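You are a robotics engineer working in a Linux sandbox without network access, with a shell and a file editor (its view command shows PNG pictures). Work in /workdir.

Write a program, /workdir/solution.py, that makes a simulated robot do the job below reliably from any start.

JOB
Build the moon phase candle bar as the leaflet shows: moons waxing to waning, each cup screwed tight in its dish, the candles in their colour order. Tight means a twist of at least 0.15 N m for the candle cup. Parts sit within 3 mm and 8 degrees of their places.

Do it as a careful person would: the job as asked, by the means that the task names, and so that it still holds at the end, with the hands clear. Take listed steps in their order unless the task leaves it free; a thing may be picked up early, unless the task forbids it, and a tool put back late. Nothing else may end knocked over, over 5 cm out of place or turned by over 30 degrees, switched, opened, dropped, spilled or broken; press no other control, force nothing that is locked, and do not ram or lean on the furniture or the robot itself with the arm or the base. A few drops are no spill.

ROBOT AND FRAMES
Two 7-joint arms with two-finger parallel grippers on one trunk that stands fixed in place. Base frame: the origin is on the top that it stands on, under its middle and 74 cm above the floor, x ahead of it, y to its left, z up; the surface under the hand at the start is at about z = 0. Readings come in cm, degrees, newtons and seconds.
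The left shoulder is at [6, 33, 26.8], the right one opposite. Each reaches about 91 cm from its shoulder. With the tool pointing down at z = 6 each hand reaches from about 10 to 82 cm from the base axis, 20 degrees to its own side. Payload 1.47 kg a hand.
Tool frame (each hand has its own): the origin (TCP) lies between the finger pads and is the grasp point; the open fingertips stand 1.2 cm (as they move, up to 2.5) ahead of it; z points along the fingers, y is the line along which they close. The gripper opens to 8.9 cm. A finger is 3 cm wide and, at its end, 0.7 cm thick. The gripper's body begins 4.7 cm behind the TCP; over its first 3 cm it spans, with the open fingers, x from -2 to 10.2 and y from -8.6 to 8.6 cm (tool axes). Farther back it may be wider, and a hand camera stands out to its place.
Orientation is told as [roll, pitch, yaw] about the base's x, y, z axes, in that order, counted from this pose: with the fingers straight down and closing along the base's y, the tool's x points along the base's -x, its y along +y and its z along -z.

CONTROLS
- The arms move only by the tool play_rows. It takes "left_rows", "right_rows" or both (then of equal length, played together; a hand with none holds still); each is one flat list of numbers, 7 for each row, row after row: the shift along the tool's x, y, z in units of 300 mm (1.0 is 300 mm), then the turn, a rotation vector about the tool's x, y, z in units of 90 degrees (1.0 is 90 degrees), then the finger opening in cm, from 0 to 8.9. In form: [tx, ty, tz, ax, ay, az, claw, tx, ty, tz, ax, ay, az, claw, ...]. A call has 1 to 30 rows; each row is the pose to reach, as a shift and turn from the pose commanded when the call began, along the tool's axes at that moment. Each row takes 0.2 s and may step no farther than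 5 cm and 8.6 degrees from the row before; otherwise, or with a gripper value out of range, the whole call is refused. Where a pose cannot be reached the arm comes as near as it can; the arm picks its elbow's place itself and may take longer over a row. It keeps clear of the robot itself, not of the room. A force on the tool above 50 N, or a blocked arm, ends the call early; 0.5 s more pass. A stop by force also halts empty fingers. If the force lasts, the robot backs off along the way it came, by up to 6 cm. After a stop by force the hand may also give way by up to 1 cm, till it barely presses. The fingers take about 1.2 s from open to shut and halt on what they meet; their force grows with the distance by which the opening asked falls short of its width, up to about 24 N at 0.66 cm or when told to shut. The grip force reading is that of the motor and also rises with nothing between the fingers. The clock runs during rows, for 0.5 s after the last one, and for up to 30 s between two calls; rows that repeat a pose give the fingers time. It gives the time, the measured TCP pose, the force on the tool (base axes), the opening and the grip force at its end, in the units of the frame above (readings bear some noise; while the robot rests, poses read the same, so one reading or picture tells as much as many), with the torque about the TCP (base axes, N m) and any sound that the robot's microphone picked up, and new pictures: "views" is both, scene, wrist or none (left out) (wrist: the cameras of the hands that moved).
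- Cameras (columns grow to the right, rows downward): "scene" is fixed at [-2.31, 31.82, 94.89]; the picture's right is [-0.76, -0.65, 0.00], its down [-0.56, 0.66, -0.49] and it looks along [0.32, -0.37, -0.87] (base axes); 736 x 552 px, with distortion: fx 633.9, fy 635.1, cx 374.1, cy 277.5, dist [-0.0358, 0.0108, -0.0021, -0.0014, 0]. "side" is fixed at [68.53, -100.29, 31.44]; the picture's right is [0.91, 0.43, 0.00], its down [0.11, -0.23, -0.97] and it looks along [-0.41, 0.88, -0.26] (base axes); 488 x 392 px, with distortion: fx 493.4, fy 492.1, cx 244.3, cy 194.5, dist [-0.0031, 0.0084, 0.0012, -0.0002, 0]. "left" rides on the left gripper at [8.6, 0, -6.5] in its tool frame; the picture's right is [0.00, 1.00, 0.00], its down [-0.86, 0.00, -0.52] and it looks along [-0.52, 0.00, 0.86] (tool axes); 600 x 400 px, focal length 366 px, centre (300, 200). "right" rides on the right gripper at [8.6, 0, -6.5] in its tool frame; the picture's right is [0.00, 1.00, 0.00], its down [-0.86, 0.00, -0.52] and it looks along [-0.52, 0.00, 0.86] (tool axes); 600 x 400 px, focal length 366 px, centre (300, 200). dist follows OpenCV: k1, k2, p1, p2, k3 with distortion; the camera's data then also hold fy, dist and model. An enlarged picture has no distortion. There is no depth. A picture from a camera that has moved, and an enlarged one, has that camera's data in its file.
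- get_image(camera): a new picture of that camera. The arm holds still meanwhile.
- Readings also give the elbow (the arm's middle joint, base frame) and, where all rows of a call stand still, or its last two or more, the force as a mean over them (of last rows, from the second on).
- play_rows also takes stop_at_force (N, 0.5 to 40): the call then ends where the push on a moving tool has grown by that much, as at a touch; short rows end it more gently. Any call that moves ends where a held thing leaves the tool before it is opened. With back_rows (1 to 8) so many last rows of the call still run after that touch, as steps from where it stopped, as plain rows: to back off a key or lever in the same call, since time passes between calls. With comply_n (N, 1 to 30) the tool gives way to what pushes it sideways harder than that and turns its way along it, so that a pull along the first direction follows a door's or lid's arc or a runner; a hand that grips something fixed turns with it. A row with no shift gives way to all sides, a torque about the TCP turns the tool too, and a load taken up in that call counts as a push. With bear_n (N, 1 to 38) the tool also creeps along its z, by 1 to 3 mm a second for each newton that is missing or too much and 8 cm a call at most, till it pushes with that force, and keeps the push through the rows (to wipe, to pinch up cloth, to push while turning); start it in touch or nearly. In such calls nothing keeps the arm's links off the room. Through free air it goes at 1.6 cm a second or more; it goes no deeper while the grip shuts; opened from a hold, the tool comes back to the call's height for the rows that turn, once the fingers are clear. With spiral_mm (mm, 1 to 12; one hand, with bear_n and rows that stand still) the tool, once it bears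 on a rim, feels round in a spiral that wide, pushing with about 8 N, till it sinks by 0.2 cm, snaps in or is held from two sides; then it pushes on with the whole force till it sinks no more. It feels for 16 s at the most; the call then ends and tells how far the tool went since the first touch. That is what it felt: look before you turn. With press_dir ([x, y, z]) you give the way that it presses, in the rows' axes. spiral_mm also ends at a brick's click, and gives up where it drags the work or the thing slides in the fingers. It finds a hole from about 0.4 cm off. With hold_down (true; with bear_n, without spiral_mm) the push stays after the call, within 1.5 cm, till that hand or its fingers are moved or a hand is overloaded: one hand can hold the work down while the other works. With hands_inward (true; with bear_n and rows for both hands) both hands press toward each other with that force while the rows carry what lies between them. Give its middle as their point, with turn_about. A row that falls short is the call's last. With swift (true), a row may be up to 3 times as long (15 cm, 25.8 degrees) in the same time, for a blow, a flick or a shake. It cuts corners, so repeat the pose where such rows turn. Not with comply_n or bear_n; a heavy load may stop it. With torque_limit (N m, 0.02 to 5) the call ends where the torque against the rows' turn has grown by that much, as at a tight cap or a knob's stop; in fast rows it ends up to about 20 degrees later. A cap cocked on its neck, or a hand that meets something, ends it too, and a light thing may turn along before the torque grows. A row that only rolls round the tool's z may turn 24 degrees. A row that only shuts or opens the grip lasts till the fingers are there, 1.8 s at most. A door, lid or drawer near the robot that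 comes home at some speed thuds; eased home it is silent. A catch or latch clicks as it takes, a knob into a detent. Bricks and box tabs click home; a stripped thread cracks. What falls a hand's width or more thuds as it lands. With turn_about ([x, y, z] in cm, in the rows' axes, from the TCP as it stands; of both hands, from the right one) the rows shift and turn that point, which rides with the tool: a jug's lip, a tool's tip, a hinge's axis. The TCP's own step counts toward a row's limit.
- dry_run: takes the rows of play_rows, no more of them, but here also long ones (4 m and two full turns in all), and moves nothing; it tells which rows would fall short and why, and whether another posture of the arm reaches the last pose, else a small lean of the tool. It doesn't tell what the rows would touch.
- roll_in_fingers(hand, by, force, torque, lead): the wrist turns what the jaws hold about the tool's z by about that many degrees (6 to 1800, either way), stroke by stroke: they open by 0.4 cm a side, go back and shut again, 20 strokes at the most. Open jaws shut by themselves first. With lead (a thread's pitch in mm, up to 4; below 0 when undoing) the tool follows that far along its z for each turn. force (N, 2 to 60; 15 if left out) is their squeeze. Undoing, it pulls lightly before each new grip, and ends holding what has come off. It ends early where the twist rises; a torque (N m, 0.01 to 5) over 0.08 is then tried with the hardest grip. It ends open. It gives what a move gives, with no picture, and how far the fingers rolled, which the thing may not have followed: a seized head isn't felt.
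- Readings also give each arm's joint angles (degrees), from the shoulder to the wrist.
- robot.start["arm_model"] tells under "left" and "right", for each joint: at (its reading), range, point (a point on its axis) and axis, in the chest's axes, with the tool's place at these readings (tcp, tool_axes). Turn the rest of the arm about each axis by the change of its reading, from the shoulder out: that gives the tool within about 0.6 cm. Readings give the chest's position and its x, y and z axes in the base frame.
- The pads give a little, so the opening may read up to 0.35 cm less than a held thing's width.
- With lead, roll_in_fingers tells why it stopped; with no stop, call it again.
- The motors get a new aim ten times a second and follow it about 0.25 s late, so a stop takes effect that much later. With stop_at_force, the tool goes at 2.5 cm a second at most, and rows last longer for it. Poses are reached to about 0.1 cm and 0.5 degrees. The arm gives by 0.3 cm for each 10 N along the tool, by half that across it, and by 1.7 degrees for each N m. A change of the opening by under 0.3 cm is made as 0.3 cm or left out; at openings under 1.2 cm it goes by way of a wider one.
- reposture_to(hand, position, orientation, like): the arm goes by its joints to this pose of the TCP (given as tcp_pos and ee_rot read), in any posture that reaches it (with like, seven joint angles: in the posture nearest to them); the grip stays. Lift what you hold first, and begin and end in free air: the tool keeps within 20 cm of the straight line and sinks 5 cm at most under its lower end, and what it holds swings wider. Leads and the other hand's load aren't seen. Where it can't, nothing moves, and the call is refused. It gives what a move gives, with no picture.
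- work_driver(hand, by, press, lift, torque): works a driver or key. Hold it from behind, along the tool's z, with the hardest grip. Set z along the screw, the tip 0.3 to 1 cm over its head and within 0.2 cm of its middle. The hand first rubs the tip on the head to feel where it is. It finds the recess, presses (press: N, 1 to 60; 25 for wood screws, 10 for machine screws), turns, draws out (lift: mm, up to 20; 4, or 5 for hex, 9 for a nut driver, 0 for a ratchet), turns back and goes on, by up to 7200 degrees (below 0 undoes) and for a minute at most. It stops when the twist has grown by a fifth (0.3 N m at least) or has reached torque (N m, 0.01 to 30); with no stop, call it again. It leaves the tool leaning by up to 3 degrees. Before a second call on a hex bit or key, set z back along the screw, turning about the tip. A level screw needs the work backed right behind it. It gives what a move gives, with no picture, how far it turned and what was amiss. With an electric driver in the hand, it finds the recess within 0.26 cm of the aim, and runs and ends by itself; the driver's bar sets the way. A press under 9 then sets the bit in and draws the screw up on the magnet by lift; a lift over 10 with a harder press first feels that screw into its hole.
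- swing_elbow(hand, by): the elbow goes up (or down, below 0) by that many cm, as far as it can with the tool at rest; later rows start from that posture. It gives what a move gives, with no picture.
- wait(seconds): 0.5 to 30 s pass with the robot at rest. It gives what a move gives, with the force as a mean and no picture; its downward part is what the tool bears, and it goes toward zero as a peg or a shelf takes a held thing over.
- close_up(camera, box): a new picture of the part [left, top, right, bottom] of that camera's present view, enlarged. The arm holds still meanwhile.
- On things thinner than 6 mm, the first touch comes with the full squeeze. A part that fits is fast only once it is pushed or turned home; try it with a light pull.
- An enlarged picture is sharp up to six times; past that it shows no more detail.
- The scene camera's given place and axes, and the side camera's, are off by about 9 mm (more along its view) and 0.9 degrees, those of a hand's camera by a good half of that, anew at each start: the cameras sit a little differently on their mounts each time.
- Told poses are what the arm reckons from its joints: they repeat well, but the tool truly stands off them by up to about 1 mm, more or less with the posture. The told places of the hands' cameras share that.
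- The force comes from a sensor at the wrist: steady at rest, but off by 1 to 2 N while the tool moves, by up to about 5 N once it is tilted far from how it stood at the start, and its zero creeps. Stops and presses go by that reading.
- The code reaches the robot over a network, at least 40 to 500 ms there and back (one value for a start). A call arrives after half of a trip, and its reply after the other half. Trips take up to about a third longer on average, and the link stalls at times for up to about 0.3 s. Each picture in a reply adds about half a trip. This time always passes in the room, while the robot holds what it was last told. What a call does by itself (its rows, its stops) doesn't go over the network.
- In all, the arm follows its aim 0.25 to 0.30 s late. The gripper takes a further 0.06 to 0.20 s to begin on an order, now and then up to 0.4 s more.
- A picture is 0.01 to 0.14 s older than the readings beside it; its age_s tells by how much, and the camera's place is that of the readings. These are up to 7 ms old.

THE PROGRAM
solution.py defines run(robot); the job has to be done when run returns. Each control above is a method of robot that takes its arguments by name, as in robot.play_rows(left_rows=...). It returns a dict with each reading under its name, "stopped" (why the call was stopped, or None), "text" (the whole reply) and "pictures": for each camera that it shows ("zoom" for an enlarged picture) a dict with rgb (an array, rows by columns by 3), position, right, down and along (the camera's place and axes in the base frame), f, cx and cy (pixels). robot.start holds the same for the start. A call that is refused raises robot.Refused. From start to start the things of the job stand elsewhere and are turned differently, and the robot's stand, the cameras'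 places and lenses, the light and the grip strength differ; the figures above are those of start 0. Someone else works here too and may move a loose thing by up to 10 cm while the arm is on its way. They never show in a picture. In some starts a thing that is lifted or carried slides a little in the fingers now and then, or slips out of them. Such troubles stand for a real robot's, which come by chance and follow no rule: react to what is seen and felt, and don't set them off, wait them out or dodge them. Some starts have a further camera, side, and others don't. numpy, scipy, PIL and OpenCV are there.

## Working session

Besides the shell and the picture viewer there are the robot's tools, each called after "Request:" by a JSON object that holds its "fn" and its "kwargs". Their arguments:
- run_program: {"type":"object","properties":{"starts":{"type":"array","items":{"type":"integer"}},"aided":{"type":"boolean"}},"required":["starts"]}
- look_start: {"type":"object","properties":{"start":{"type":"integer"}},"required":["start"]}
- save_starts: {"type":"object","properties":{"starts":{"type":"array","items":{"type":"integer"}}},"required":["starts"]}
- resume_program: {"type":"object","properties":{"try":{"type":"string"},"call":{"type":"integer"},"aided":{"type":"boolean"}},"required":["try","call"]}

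Start 0 reads:
t: 0.0
left_tcp_pos: [40.41, 22.56, 27.12]
left_ee_rot: [0.0, 0.0, 0.0]
left_ft_force: [0.0, 0.0, 0.0]
left_wrist_torque: [0.0, 0.0, 0.0]
left_grip_width: 8.87
left_gripper_force: 0.1
left_joint angles: [36.9, -24.0, -17.1, 132.0, -7.3, 71.1, -156.5]
left_elbow: [1.1, 38.6, 55.58]
right_tcp_pos: [36.87, -13.08, 34.72]
right_ee_rot: [0.0, 0.1, 0.0]
right_ft_force: [0.0, 0.0, 0.0]
right_wrist_torque: [0.0, 0.0, 0.0]
right_grip_width: 8.87
right_gripper_force: 0.0
right_joint angles: [60.0, -23.3, -21.5, 118.3, -8.4, 83.6, -138.9]
right_elbow: [4.11, -40.1, 55.6]
chest position: [-0.0, 0.02, 26.79]
chest axes: [[1.0, -0.0002, 0.0], [0.0002, 1.0, 0.0], [0.0, 0.0, 1.0]]
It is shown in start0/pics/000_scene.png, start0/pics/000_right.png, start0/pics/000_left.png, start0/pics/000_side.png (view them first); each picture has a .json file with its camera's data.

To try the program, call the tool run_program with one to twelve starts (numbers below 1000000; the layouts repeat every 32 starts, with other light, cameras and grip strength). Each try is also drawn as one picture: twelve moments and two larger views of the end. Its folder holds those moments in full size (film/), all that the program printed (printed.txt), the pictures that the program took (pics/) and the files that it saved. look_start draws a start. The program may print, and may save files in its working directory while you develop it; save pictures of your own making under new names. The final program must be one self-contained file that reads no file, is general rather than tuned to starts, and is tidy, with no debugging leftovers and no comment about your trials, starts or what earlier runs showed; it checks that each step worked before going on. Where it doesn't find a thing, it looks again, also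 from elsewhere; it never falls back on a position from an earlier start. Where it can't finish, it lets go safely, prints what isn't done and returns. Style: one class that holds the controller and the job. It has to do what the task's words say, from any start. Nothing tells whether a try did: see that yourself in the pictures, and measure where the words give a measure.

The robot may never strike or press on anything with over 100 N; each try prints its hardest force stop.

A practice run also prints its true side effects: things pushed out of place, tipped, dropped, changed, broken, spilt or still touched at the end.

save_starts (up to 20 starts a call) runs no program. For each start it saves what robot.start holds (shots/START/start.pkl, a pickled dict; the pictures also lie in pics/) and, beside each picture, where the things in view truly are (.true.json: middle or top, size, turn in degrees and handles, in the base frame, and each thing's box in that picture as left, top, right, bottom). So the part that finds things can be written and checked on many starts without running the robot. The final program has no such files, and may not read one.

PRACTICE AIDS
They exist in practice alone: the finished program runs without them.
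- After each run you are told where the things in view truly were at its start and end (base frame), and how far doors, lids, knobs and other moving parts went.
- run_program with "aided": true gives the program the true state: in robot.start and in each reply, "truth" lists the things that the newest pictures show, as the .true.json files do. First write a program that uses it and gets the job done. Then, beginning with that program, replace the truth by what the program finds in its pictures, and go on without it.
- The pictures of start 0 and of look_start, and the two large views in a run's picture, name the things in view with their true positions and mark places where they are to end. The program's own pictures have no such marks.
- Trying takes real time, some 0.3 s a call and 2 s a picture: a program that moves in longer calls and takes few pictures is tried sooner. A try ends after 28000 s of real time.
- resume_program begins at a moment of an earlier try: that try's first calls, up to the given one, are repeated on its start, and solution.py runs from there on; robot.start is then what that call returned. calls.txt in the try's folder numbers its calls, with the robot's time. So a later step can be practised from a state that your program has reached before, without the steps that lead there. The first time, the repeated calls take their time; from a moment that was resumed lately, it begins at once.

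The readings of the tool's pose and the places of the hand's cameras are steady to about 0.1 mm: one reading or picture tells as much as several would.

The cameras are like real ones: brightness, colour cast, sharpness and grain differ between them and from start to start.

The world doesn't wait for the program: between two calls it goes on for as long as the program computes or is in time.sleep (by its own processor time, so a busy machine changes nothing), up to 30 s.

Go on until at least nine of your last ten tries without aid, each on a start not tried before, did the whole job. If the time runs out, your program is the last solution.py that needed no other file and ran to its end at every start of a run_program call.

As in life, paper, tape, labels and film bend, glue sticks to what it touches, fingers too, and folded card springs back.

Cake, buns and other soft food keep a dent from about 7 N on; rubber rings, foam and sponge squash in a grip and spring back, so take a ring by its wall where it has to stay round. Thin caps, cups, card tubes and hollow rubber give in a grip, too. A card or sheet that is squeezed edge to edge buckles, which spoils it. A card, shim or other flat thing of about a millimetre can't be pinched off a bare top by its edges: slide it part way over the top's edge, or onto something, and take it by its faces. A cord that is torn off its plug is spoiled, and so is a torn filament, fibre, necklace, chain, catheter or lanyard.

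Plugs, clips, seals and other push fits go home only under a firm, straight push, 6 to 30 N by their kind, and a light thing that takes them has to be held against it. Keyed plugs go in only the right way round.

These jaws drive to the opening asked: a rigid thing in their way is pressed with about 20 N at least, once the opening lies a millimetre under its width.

```bash
cd /workdir; ls -laR . | head -60; nproc; free -g; python3 -V
```

```text
.:
total 16
drwxr-xr-x  4 agent agent 4096 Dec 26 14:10 .
drwxr-xr-x 22 root  root  4096 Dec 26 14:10 ..
drwxr-xr-x  2 agent agent 4096 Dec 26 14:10 pics
drwxr-xr-x  3 agent agent 4096 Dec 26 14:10 start0

./pics:
total 8
drwxr-xr-x 2 agent agent 4096 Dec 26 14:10 .
drwxr-xr-x 4 agent agent 4096 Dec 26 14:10 ..

./start0:
total 12
drwxr-xr-x 3 agent agent 4096 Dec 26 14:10 .
drwxr-xr-x 4 agent agent 4096 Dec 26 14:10 ..
drwxr-xr-x 2 agent agent 4096 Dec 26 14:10 pics

./start0/pics:
total 1524
drwxr-xr-x 2 agent agent   4096 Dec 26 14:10 .
drwxr-xr-x 3 agent agent   4096 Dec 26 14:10 ..
-rw-r--r-- 1 agent agent    192 Jan  1  1970 000_left.json
-rw-r--r-- 1 agent agent 284719 Jan  1  1970 000_left.png
-rw-r--r-- 1 agent agent    191 Jan  1  1970 000_right.json
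-rw-r--r-- 1 agent agent 306185 Jan  1  1970 000_right.png
-rw-r--r-- 1 agent agent    276 Jan  1  1970 000_scene.json
-rw-r--r-- 1 agent agent 647082 Jan  1  1970 000_scene.png
-rw-r--r-- 1 agent agent    273 Jan  1  1970 000_side.json
-rw-r--r-- 1 agent agent 294719 Jan  1  1970 000_side.png
2
               total        used        free      shared  buff/cache   available
Mem:               3           0           3           0           0           3
Swap:              0           0           0
Python 3.13.15
```

View /workdir/start0/pics/000_scene.png

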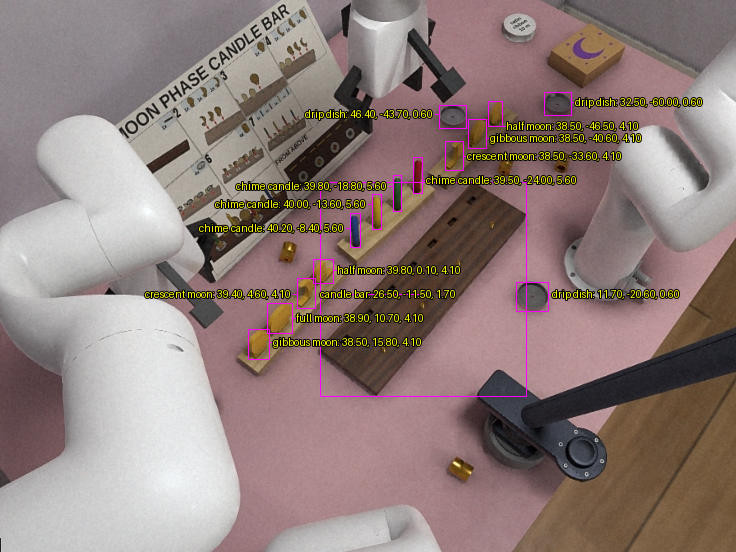

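View /workdir/start0/pics/000_right.png

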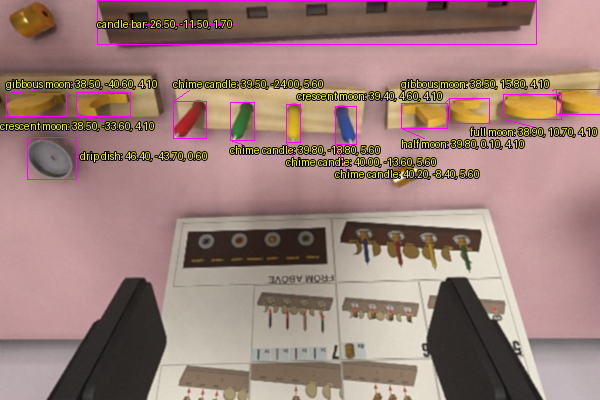

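View /workdir/start0/pics/000_left.png

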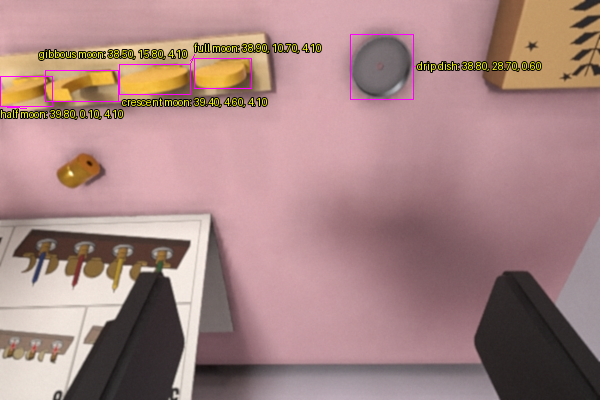

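View /workdir/start0/pics/000_side.png

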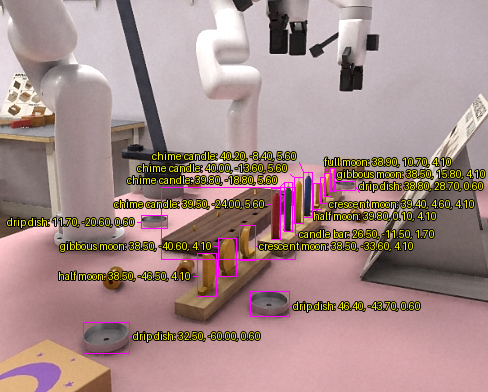

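Request:
{"fn": "save_starts", "kwargs": {"starts": [0,1,2,3,4,5,6,7,8,9,10,11,12,13,14,15]}}

```text
shots/0: start.pkl, pics/000_scene.true.json, pics/000_right.true.json, pics/000_left.true.json, pics/000_side.true.json
shots/1: start.pkl, pics/000_scene.true.json, pics/000_right.true.json, pics/000_left.true.json, pics/000_side.true.json
shots/2: start.pkl, pics/000_scene.true.json, pics/000_right.true.json, pics/000_left.true.json, pics/000_side.true.json
shots/3: start.pkl, pics/000_scene.true.json, pics/000_right.true.json, pics/000_left.true.json, pics/000_side.true.json
shots/4: start.pkl, pics/000_scene.true.json, pics/000_right.true.json, pics/000_left.true.json, pics/000_side.true.json
shots/5: start.pkl, pics/000_scene.true.json, pics/000_right.true.json, pics/000_left.true.json, pics/000_side.true.json
shots/6: start.pkl, pics/000_scene.true.json, pics/000_right.true.json, pics/000_left.true.json, pics/000_side.true.json
shots/7: start.pkl, pics/000_scene.true.json, pics/000_right.true.json, pics/000_left.true.json, pics/000_side.true.json
shots/8: start.pkl, pics/000_scene.true.json, pics/000_right.true.json, pics/000_left.true.json, pics/000_side.true.json
shots/9: start.pkl, pics/000_scene.true.json, pics/000_right.true.json, pics/000_left.true.json, pics/000_side.true.json
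shots/10: start.pkl, pics/000_scene.true.json, pics/000_right.true.json, pics/000_left.true.json, pics/000_side.true.json
shots/11: start.pkl, pics/000_scene.true.json, pics/000_right.true.json, pics/000_left.true.json, pics/000_side.true.json
shots/12: start.pkl, pics/000_scene.true.json, pics/000_right.true.json, pics/000_left.true.json, pics/000_side.true.json
shots/13: start.pkl, pics/000_scene.true.json, pics/000_right.true.json, pics/000_left.true.json, pics/000_side.true.json
shots/14: start.pkl, pics/000_scene.true.json, pics/000_right.true.json, pics/000_left.true.json, pics/000_side.true.json
shots/15: start.pkl, pics/000_scene.true.json, pics/000_right.true.json, pics/000_left.true.json, pics/000_side.true.json
```

```bash
cd /workdir; cat start0/pics/*.json; ls -R shots | head -40; pip list 2>/dev/null
```

```text
{"position": [31.91, 22.54, 33.59], "right": [0.0002, 1.0, 0.0021], "down": [0.8559, -0.0013, 0.5173], "along": [0.5173, 0.0018, -0.8559], "f": 366.3, "cx": 300.0, "cy": 200.0, "age_s": 0.033}{"position": [28.23, -13.0, 41.18], "right": [0.0006, 1.0, 0.0016], "down": [0.8568, -0.0014, 0.5156], "along": [0.5156, 0.001, -0.8568], "f": 366.3, "cx": 300.0, "cy": 200.0, "age_s": 0.034}{"position": [-2.31, 31.82, 94.89], "right": [-0.7628, -0.6466, 0.0], "down": [-0.5636, 0.6649, -0.4901], "along": [0.3169, -0.3738, -0.8717], "f": 633.9, "cx": 374.1, "cy": 277.5, "fy": 635.1, "dist": [-0.0358, 0.0108, -0.0021, -0.0014, 0], "model": "radial", "age_s": 0.022}{"position": [68.53, -100.29, 31.44], "right": [0.905, 0.4253, 0.0], "down": [0.1085, -0.2308, -0.9669], "along": [-0.4113, 0.8751, -0.255], "f": 493.4, "cx": 244.3, "cy": 194.5, "fy": 492.1, "dist": [-0.0031, 0.0084, 0.0012, -0.0002, 0], "model": "radial", "age_s": 0.035}shots:
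0
1
10
11
12
13
14
15
2
3
4
5
6
7
8
9

shots/0:
pics
start.pkl

shots/0/pics:
000_left.json
000_left.png
000_left.true.json
000_right.json
000_right.png
000_right.true.json
000_scene.json
000_scene.png
000_scene.true.json
000_side.json
000_side.png
000_side.true.json

shots/1:
pics
start.pkl
```

```bash
cd /workdir; for f in shots/0/pics/*.true.json; do echo $f; cat $f; echo; done; python3 -c "
import pickle
s=pickle.load(open('shots/0/start.pkl','rb'))
for k,v in s.items():
    if k=='pictures':
        for c,p in v.items(): print(c,{a:(b if a!='rgb' else b.shape) for a,b in p.items()})
    else: print(k,':',v)
import numpy,scipy,cv2,PIL
print(numpy.__version__,scipy.__version__,cv2.__version__,PIL.__version__)
"
```

```text
shots/0/pics/000_left.true.json
{"time_s": 0.0, "things": [{"name": "candle bar", "centre": [26.5, -11.5, 1.7], "size": [42.0, 11.6, 3.4], "yaw": -88.0, "tilt": 0, "foot_top_z": [0.0, 3.4]}, {"name": "crescent moon", "centre": [39.4, 4.6, 4.1], "size": [3.9, 1.0, 6.4], "yaw": -85.0, "tilt": 0, "foot_top_z": [0.9, 7.3], "box": [45, 70, 118, 101]}, {"name": "half moon", "centre": [38.5, -46.5, 4.1], "size": [3.9, 1.0, 6.4], "yaw": 90.0, "tilt": 0, "foot_top_z": [0.9, 7.3]}, {"name": "gibbous moon", "centre": [38.5, 15.8, 4.1], "size": [3.9, 1.0, 6.4], "yaw": -85.0, "tilt": 0, "foot_top_z": [0.9, 7.3], "box": [194, 58, 251, 88]}, {"name": "full moon", "centre": [38.9, 10.7, 4.1], "size": [5.0, 1.0, 6.4], "yaw": -85.0, "tilt": 0, "foot_top_z": [0.9, 7.3], "box": [119, 64, 190, 94]}, {"name": "gibbous moon", "centre": [38.5, -40.6, 4.1], "size": [3.9, 1.0, 6.4], "yaw": -90.0, "tilt": 0, "foot_top_z": [0.9, 7.3]}, {"name": "half moon", "centre": [39.8, 0.1, 4.1], "size": [3.9, 1.0, 6.4], "yaw": 95.0, "tilt": 0, "foot_top_z": [0.9, 7.3], "box": [0, 76, 52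, 106]}, {"name": "crescent moon", "centre": [38.5, -33.6, 4.1], "size": [3.9, 1.0, 6.4], "yaw": -90.0, "tilt": 0, "foot_top_z": [0.9, 7.3]}, {"name": "drip dish", "centre": [38.8, 28.7, 0.6], "size": [5.2, 5.2, 1.1], "yaw": -113.0, "tilt": 0, "foot_top_z": [0.0, 1.1], "box": [350, 34, 413, 99]}, {"name": "drip dish", "centre": [11.7, -20.6, 0.6], "size": [5.2, 5.2, 1.1], "yaw": -16.0, "tilt": 0, "foot_top_z": [0.0, 1.1]}, {"name": "drip dish", "centre": [46.4, -43.7, 0.6], "size": [5.2, 5.2, 1.1], "yaw": 52.0, "tilt": 0, "foot_top_z": [0.0, 1.1]}, {"name": "drip dish", "centre": [32.5, -60.0, 0.6], "size": [5.2, 5.2, 1.1], "yaw": 168.0, "tilt": 0, "foot_top_z": [0.0, 1.1]}, {"name": "chime candle", "centre": [39.8, -18.8, 5.6], "size": [1.3, 1.3, 10.0], "yaw": -92.0, "tilt": 0, "foot_top_z": [0.6, 10.6]}, {"name": "chime candle", "centre": [40.0, -13.6, 5.6], "size": [1.3, 1.3, 10.0], "yaw": -92.0, "tilt": 0, "foot_top_z": [0.6, 10.6]}, {"name": "chime candle", "centre": [39.5, -24.0, 5.6], "size": [1.3, 1.3, 10.0], "yaw": -92.0, "tilt": 0, "foot_top_z": [0.6, 10.6]}, {"name": "chime candle", "centre": [40.2, -8.4, 5.6], "size": [1.3, 1.3, 10.0], "yaw": -92.0, "tilt": 0, "foot_top_z": [0.6, 10.6]}]}
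shots/0/pics/000_right.true.json
{"time_s": 0.0, "things": [{"name": "candle bar", "centre": [26.5, -11.5, 1.7], "size": [42.0, 11.6, 3.4], "yaw": -88.0, "tilt": 0, "foot_top_z": [0.0, 3.4], "box": [97, 0, 536, 44]}, {"name": "crescent moon", "centre": [39.4, 4.6, 4.1], "size": [3.9, 1.0, 6.4], "yaw": -85.0, "tilt": 0, "foot_top_z": [0.9, 7.3], "box": [449, 98, 489, 123]}, {"name": "half moon", "centre": [38.5, -46.5, 4.1], "size": [3.9, 1.0, 6.4], "yaw": 90.0, "tilt": 0, "foot_top_z": [0.9, 7.3]}, {"name": "gibbous moon", "centre": [38.5, 15.8, 4.1], "size": [3.9, 1.0, 6.4], "yaw": -85.0, "tilt": 0, "foot_top_z": [0.9, 7.3], "box": [556, 89, 600, 114]}, {"name": "full moon", "centre": [38.9, 10.7, 4.1], "size": [5.0, 1.0, 6.4], "yaw": -85.0, "tilt": 0, "foot_top_z": [0.9, 7.3], "box": [503, 94, 561, 119]}, {"name": "gibbous moon", "centre": [38.5, -40.6, 4.1], "size": [3.9, 1.0, 6.4], "yaw": -90.0, "tilt": 0, "foot_top_z": [0.9, 7.3], "box": [6, 93, 66, 116]}, {"name": "half moon", "centre": [39.8, 0.1, 4.1], "size": [3.9, 1.0, 6.4], "yaw": 95.0, "tilt": 0, "foot_top_z": [0.9, 7.3], "box": [401, 103, 447, 128]}, {"name": "crescent moon", "centre": [38.5, -33.6, 4.1], "size": [3.9, 1.0, 6.4], "yaw": -90.0, "tilt": 0, "foot_top_z": [0.9, 7.3], "box": [76, 92, 130, 116]}, {"name": "drip dish", "centre": [38.8, 28.7, 0.6], "size": [5.2, 5.2, 1.1], "yaw": -113.0, "tilt": 0, "foot_top_z": [0.0, 1.1]}, {"name": "drip dish", "centre": [11.7, -20.6, 0.6], "size": [5.2, 5.2, 1.1], "yaw": -16.0, "tilt": 0, "foot_top_z": [0.0, 1.1]}, {"name": "drip dish", "centre": [46.4, -43.7, 0.6], "size": [5.2, 5.2, 1.1], "yaw": 52.0, "tilt": 0, "foot_top_z": [0.0, 1.1], "box": [27, 137, 76, 179]}, {"name": "drip dish", "centre": [32.5, -60.0, 0.6], "size": [5.2, 5.2, 1.1], "yaw": 168.0, "tilt":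 0, "foot_top_z": [0.0, 1.1]}, {"name": "chime candle", "centre": [39.8, -18.8, 5.6], "size": [1.3, 1.3, 10.0], "yaw": -92.0, "tilt": 0, "foot_top_z": [0.6, 10.6], "box": [230, 102, 254, 140]}, {"name": "chime candle", "centre": [40.0, -13.6, 5.6], "size": [1.3, 1.3, 10.0], "yaw": -92.0, "tilt": 0, "foot_top_z": [0.6, 10.6], "box": [286, 104, 300, 142]}, {"name": "chime candle", "centre": [39.5, -24.0, 5.6], "size": [1.3, 1.3, 10.0], "yaw": -92.0, "tilt": 0, "foot_top_z": [0.6, 10.6], "box": [173, 101, 206, 138]}, {"name": "chime candle", "centre": [40.2, -8.4, 5.6], "size": [1.3, 1.3, 10.0], "yaw": -92.0, "tilt": 0, "foot_top_z": [0.6, 10.6], "box": [335, 106, 356, 144]}]}
shots/0/pics/000_scene.true.json
{"time_s": 0.0, "things": [{"name": "candle bar", "centre": [26.5, -11.5, 1.7], "size": [42.0, 11.6, 3.4], "yaw": -88.0, "tilt": 0, "foot_top_z": [0.0, 3.4], "box": [320, 182, 526, 396]}, {"name": "crescent moon", "centre": [39.4, 4.6, 4.1], "size": [3.9, 1.0, 6.4], "yaw": -85.0, "tilt": 0, "foot_top_z": [0.9, 7.3], "box": [297, 278, 315, 308]}, {"name": "half moon", "centre": [38.5, -46.5, 4.1], "size": [3.9, 1.0, 6.4], "yaw": 90.0, "tilt": 0, "foot_top_z": [0.9, 7.3], "box": [488, 101, 502, 126]}, {"name": "gibbous moon", "centre": [38.5, 15.8, 4.1], "size": [3.9, 1.0, 6.4], "yaw": -85.0, "tilt": 0, "foot_top_z": [0.9, 7.3], "box": [248, 329, 269, 359]}, {"name": "full moon", "centre": [38.9, 10.7, 4.1], "size": [5.0, 1.0, 6.4], "yaw": -85.0, "tilt": 0, "foot_top_z": [0.9, 7.3], "box": [267, 303, 292, 333]}, {"name": "gibbous moon", "centre": [38.5, -40.6, 4.1], "size": [3.9, 1.0, 6.4], "yaw": -90.0, "tilt": 0, "foot_top_z": [0.9, 7.3], "box": [468, 119, 486, 148]}, {"name": "half moon", "centre": [39.8, 0.1, 4.1], "size": [3.9, 1.0, 6.4], "yaw": 95.0, "tilt": 0, "foot_top_z":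 [0.9, 7.3], "box": [313, 259, 333, 283]}, {"name": "crescent moon", "centre": [38.5, -33.6, 4.1], "size": [3.9, 1.0, 6.4], "yaw": -90.0, "tilt": 0, "foot_top_z": [0.9, 7.3], "box": [445, 141, 463, 170]}, {"name": "drip dish", "centre": [38.8, 28.7, 0.6], "size": [5.2, 5.2, 1.1], "yaw": -113.0, "tilt": 0, "foot_top_z": [0.0, 1.1]}, {"name": "drip dish", "centre": [11.7, -20.6, 0.6], "size": [5.2, 5.2, 1.1], "yaw": -16.0, "tilt": 0, "foot_top_z": [0.0, 1.1], "box": [516, 282, 548, 311]}, {"name": "drip dish", "centre": [46.4, -43.7, 0.6], "size": [5.2, 5.2, 1.1], "yaw": 52.0, "tilt": 0, "foot_top_z": [0.0, 1.1], "box": [439, 105, 466, 128]}, {"name": "drip dish", "centre": [32.5, -60.0, 0.6], "size": [5.2, 5.2, 1.1], "yaw": 168.0, "tilt": 0, "foot_top_z": [0.0, 1.1], "box": [544, 92, 571, 115]}, {"name": "chime candle", "centre": [39.8, -18.8, 5.6], "size": [1.3, 1.3, 10.0], "yaw": -92.0, "tilt": 0, "foot_top_z": [0.6, 10.6], "box": [393, 175, 401, 211]}, {"name": "chime candle", "centre": [40.0, -13.6, 5.6], "size": [1.3, 1.3, 10.0], "yaw": -92.0, "tilt": 0, "foot_top_z": [0.6, 10.6], "box": [372, 194, 381, 229]}, {"name": "chime candle", "centre": [39.5, -24.0, 5.6], "size": [1.3, 1.3, 10.0], "yaw": -92.0, "tilt": 0, "foot_top_z": [0.6, 10.6], "box": [413, 157, 422, 193]}, {"name": "chime candle", "centre": [40.2, -8.4, 5.6], "size": [1.3, 1.3, 10.0], "yaw": -92.0, "tilt": 0, "foot_top_z": [0.6, 10.6], "box": [350, 213, 360, 247]}]}
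shots/0/pics/000_side.true.json
{"time_s": 0.0, "things": [{"name": "candle bar", "centre": [26.5, -11.5, 1.7], "size": [42.0, 11.6, 3.4], "yaw": -88.0, "tilt": 0, "foot_top_z": [0.0, 3.4], "box": [161, 187, 295, 259]}, {"name": "crescent moon", "centre": [39.4, 4.6, 4.1], "size": [3.9, 1.0, 6.4], "yaw": -85.0, "tilt": 0, "foot_top_z": [0.9, 7.3], "box": [320, 177, 325, 203]}, {"name": "half moon", "centre": [38.5, -46.5, 4.1], "size": [3.9, 1.0, 6.4], "yaw": 90.0, "tilt": 0, "foot_top_z": [0.9, 7.3], "box": [197, 253, 216, 296]}, {"name": "gibbous moon", "centre": [38.5, 15.8, 4.1], "size": [3.9, 1.0, 6.4], "yaw": -85.0, "tilt": 0, "foot_top_z": [0.9, 7.3], "box": [330, 168, 334, 191]}, {"name": "full moon", "centre": [38.9, 10.7, 4.1], "size": [5.0, 1.0, 6.4], "yaw": -85.0, "tilt": 0, "foot_top_z": [0.9, 7.3], "box": [324, 173, 331, 196]}, {"name": "gibbous moon", "centre": [38.5, -40.6, 4.1], "size": [3.9, 1.0, 6.4], "yaw": -90.0, "tilt": 0, "foot_top_z": [0.9, 7.3], "box": [218, 238, 236, 276]}, {"name": "half moon", "centre": [39.8, 0.1, 4.1], "size": [3.9, 1.0, 6.4], "yaw": 95.0, "tilt": 0, "foot_top_z": [0.9, 7.3], "box": [313, 183, 321, 209]}, {"name": "crescent moon", "centre": [38.5, -33.6, 4.1], "size": [3.9, 1.0, 6.4], "yaw": -90.0, "tilt": 0, "foot_top_z": [0.9, 7.3], "box": [239, 225, 255, 260]}, {"name": "drip dish", "centre": [38.8, 28.7, 0.6], "size": [5.2, 5.2, 1.1], "yaw": -113.0, "tilt": 0, "foot_top_z": [0.0, 1.1], "box": [335, 181, 355, 190]}, {"name": "drip dish", "centre": [11.7, -20.6, 0.6], "size": [5.2, 5.2, 1.1], "yaw": -16.0, "tilt": 0, "foot_top_z": [0.0, 1.1], "box": [141, 215, 167, 228]}, {"name": "drip dish", "centre": [46.4, -43.7, 0.6], "size": [5.2, 5.2, 1.1], "yaw": 52.0, "tilt": 0, "foot_top_z": [0.0, 1.1], "box": [250, 291, 289, 316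]}, {"name": "drip dish", "centre": [32.5, -60.0, 0.6], "size": [5.2, 5.2, 1.1], "yaw": 168.0, "tilt": 0, "foot_top_z": [0.0, 1.1], "box": [83, 322, 129, 353]}, {"name": "chime candle", "centre": [39.8, -18.8, 5.6], "size": [1.3, 1.3, 10.0], "yaw": -92.0, "tilt": 0, "foot_top_z": [0.6, 10.6], "box": [284, 182, 292, 231]}, {"name": "chime candle", "centre": [40.0, -13.6, 5.6], "size": [1.3, 1.3, 10.0], "yaw": -92.0, "tilt": 0, "foot_top_z": [0.6, 10.6], "box": [294, 177, 303, 223]}, {"name": "chime candle", "centre": [39.5, -24.0, 5.6], "size": [1.3, 1.3, 10.0], "yaw": -92.0, "tilt": 0, "foot_top_z": [0.6, 10.6], "box": [271, 188, 280, 239]}, {"name": "chime candle", "centre": [40.2, -8.4, 5.6], "size": [1.3, 1.3, 10.0], "yaw": -92.0, "tilt": 0, "foot_top_z": [0.6, 10.6], "box": [303, 172, 312, 217]}]}
stopped : None
text : t: 0.0
left_tcp_pos: [40.41, 22.56, 27.12]
left_ee_rot: [0.0, 0.0, 0.0]
left_ft_force: [0.0, 0.0, 0.0]
left_wrist_torque: [0.0, 0.0, 0.0]
left_grip_width: 8.87
left_gripper_force: 0.1
left_joint angles: [36.9, -24.0, -17.1, 132.0, -7.3, 71.1, -156.5]
left_elbow: [1.1, 38.6, 55.58]
right_tcp_pos: [36.87, -13.08, 34.72]
right_ee_rot: [0.0, 0.1, 0.0]
right_ft_force: [0.0, 0.0, 0.0]
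right_wrist_torque: [0.0, 0.0, 0.0]
right_grip_width: 8.87
right_gripper_force: 0.0
right_joint angles: [60.0, -23.3, -21.5, 118.3, -8.4, 83.6, -138.9]
right_elbow: [4.11, -40.1, 55.6]
chest position: [-0.0, 0.02, 26.79]
chest axes: [[1.0, -0.0002, 0.0], [0.0002, 1.0, 0.0], [0.0, 0.0, 1.0]]
t : 0.0
left_tcp_pos : [40.41, 22.56, 27.12]
left_ee_rot : [0.0, 0.0, 0.0]
left_ft_force : [0.0, 0.0, 0.0]
left_wrist_torque : [0.0, 0.0, 0.0]
left_grip_width : 8.87
left_gripper_force : 0.1
left_joint angles : [36.9, -24.0, -17.1, 132.0, -7.3, 71.1, -156.5]
left_elbow : [1.1, 38.6, 55.58]
right_tcp_pos : [36.87, -13.08, 34.72]
right_ee_rot : [0.0, 0.1, 0.0]
right_ft_force : [0.0, 0.0, 0.0]
right_wrist_torque : [0.0, 0.0, 0.0]
right_grip_width : 8.87
right_gripper_force : 0.0
right_joint angles : [60.0, -23.3, -21.5, 118.3, -8.4, 83.6, -138.9]
right_elbow : [4.11, -40.1, 55.6]
chest position : [-0.0, 0.02, 26.79]
chest axes : [[1.0, -0.0002, 0.0], [0.0002, 1.0, 0.0], [0.0, 0.0, 1.0]]
scene {'position': array([-2.31, 31.82, 94.89]), 'right': array([-0.7628, -0.6466,  0.    ]), 'down': array([-0.5636,  0.6649, -0.4901]), 'along': array([ 0.3169, -0.3738, -0.8717]), 'f': 633.9, 'cx': 374.1, 'cy': 277.5, 'fy': 635.1, 'dist': array([-0.0358,  0.0108, -0.0021, -0.0014,  0.    ]), 'model': 'radial', 'age_s': 0.022, 'rgb': (552, 736, 3)}
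right {'position': array([ 28.23, -13.  ,  41.18]), 'right': array([6.0e-04, 1.0e+00, 1.6e-03]), 'down': array([ 0.8568, -0.0014,  0.5156]), 'along': array([ 0.5156,  0.001 , -0.8568]), 'f': 366.3, 'cx': 300.0, 'cy': 200.0, 'age_s': 0.034, 'rgb': (400, 600, 3)}
left {'position': array([31.91, 22.54, 33.59]), 'right': array([2.0e-04, 1.0e+00, 2.1e-03]), 'down': array([ 0.8559, -0.0013,  0.5173]), 'along': array([ 0.5173,  0.0018, -0.8559]), 'f': 366.3, 'cx': 300.0, 'cy': 200.0, 'age_s': 0.033, 'rgb': (400, 600, 3)}
side {'position': array([  68.53, -100.29,   31.44]), 'right': array([0.905 , 0.4253, 0.    ]), 'down': array([ 0.1085, -0.2308, -0.9669]), 'along': array([-0.4113,  0.8751, -0.255 ]), 'f': 493.4, 'cx': 244.3, 'cy': 194.5, 'fy': 492.1, 'dist': array([-0.0031,  0.0084,  0.0012, -0.0002,  0.    ]), 'model': 'radial', 'age_s': 0.035, 'rgb': (392, 488, 3)}
arm_model : {'left': {'at': [36.89, -23.97, -17.12, 132.04, -7.26, 71.13, -156.46], 'range': [[-175.0, 175.0], [-116.0, 118.0], [-175.0, 175.0], [-3.0, 181.0], [-175.0, 175.0], [-95.0, 178.0], [-175.0, 175.0]], 'point': [[6.0, 33.0, 0.0], [6.0, 33.0, 0.0], [-3.52, 40.15, 26.78], [1.07, 38.63, 28.81], [33.46, 25.6, 25.01], [33.46, 25.6, 25.01], [40.42, 22.56, 15.31]], 'axis': [[0.0, 0.0, -1.0], [0.6003, 0.7998, 0.0], [0.325, -0.2439, -0.9137], [0.3586, 0.9258, -0.1196], [-0.8676, 0.3778, 0.3234], [0.3993, 0.9168, -0.0001], [0.0001, 0.0001, 1.0]], 'slides': [False, False, False, False, False, False, False], 'tcp': [40.42, 22.56, 0.33], 'tool_axes': [[-1.0, -0.0002, 0.0001], [-0.0002, 1.0, -0.0001], [-0.0001, -0.0001, -1.0]]}, 'right': {'at': [60.01, -23.29, -21.51, 118.35, -8.37, 83.63, -138.92], 'range': [[-175.0, 175.0], [-116.0, 118.0], [-175.0, 175.0], [-3.0, 181.0], [-175.0, 175.0], [-95.0, 178.0], [-175.0, 175.0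]], 'point': [[6.0, -33.0, 0.0], [6.0, -33.0, 0.0], [0.21, -43.03, 26.92], [4.12, -40.11, 28.85], [31.17, -18.04, 32.62], [31.17, -18.04, 32.62], [36.89, -13.06, 22.9]], 'axis': [[0.0, 0.0, 1.0], [-0.8661, 0.4999, 0.0], [-0.1976, -0.3425, 0.9185], [-0.6374, 0.7567, 0.145], [0.7493, 0.6527, -0.1124], [-0.6568, 0.7541, 0.0003], [-0.0013, -0.0007, -1.0]], 'slides': [False, False, False, False, False, False, False], 'tcp': [36.87, -13.07, 7.92], 'tool_axes': [[-1.0, 0.0004, 0.0013], [0.0004, 1.0, -0.0007], [-0.0013, -0.0007, -1.0]]}}
2.3.5 1.16.1 4.12.0 12.3.0
```

```bash
cd /workdir; mkdir -p tmp; python3 -c "
from PIL import Image
for g in range(4):
    M=Image.new('RGB',(736*2,552*2))
    for i in range(4):
        M.paste(Image.open(f'shots/{g*4+i}/pics/000_scene.png'),(736*(i%2),552*(i//2)))
    M.save(f'tmp/scene{g}.png')
"
```

```text
(no output)
```

View /workdir/tmp/scene0.png

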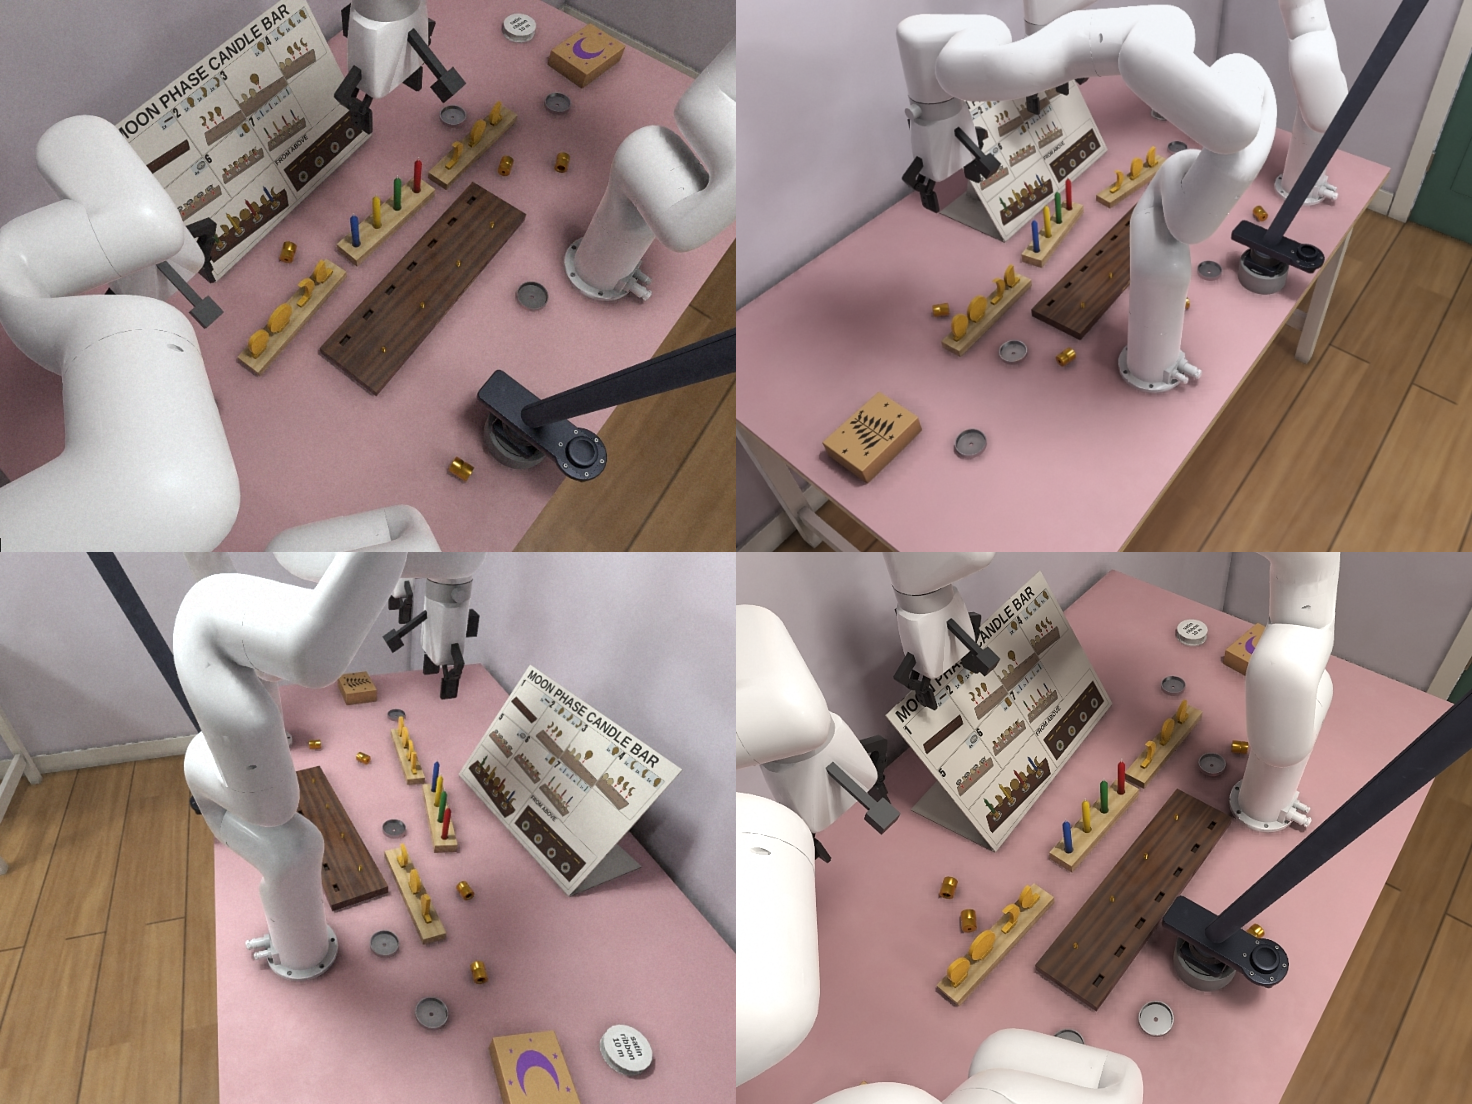

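View /workdir/tmp/scene1.png

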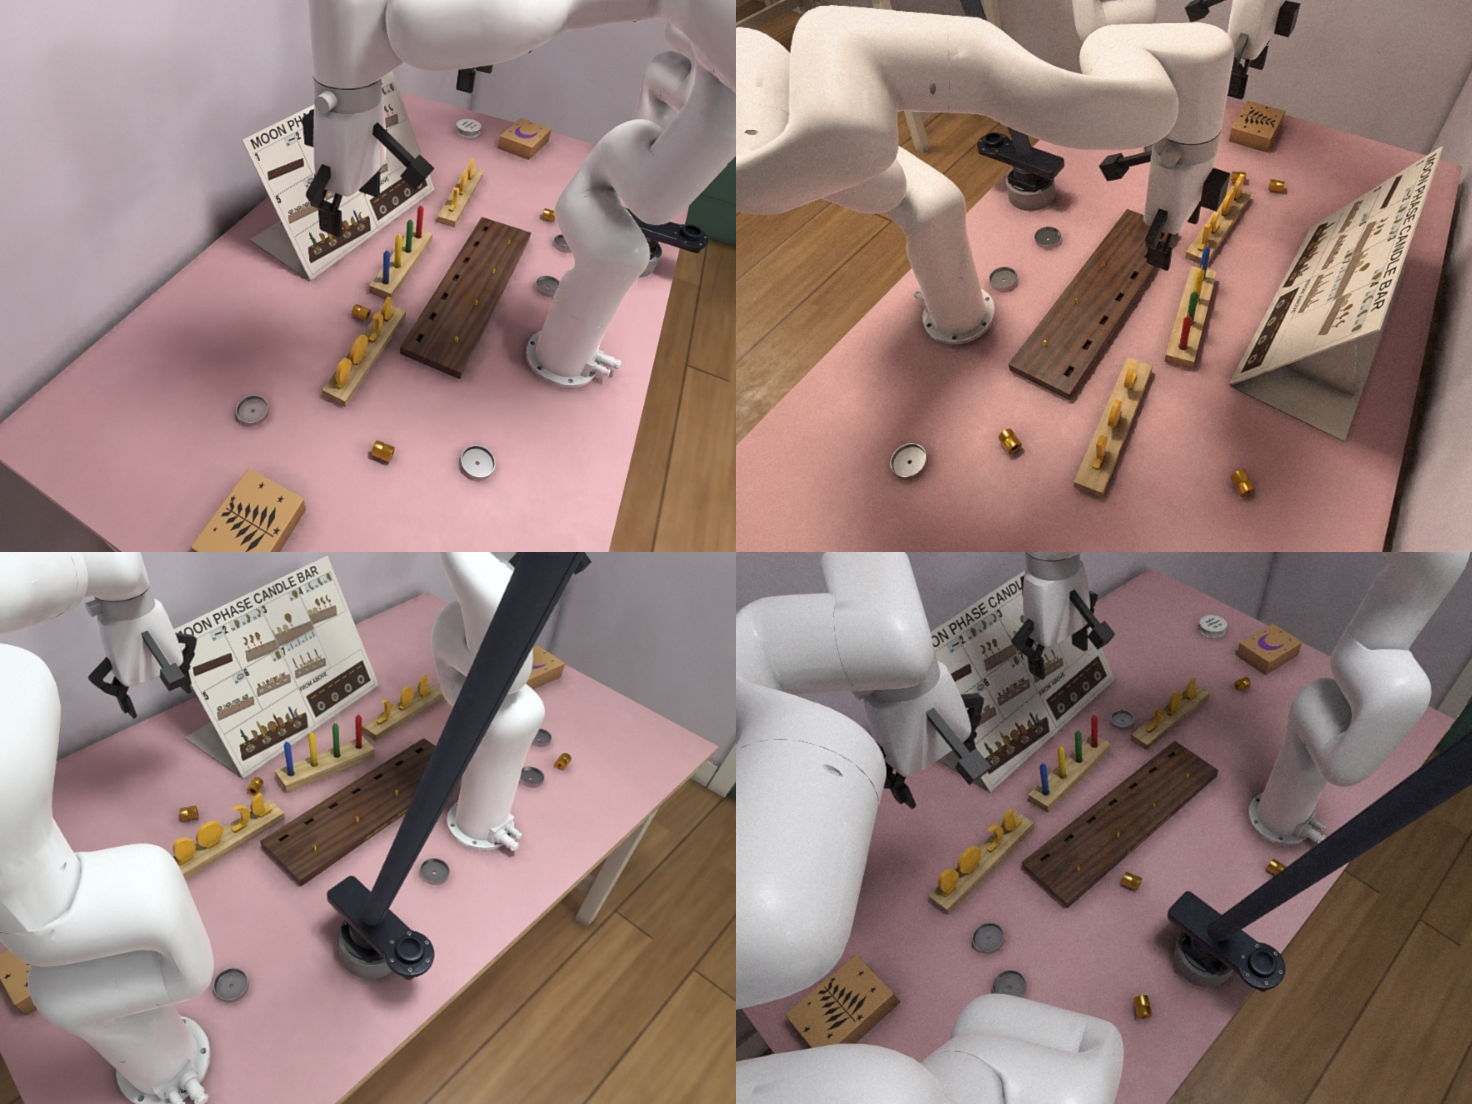

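Request:
{"fn": "save_starts", "kwargs": {"starts": [16,17,18,19,20,21]}}

```text
shots/16: start.pkl, pics/000_scene.true.json, pics/000_right.true.json, pics/000_left.true.json, pics/000_side.true.json
shots/17: start.pkl, pics/000_scene.true.json, pics/000_right.true.json, pics/000_left.true.json, pics/000_side.true.json
shots/18: start.pkl, pics/000_scene.true.json, pics/000_right.true.json, pics/000_left.true.json, pics/000_side.true.json
shots/19: start.pkl, pics/000_scene.true.json, pics/000_right.true.json, pics/000_left.true.json, pics/000_side.true.json
shots/20: start.pkl, pics/000_scene.true.json, pics/000_right.true.json, pics/000_left.true.json, pics/000_side.true.json
shots/21: start.pkl, pics/000_scene.true.json, pics/000_right.true.json, pics/000_left.true.json, pics/000_side.true.json
```

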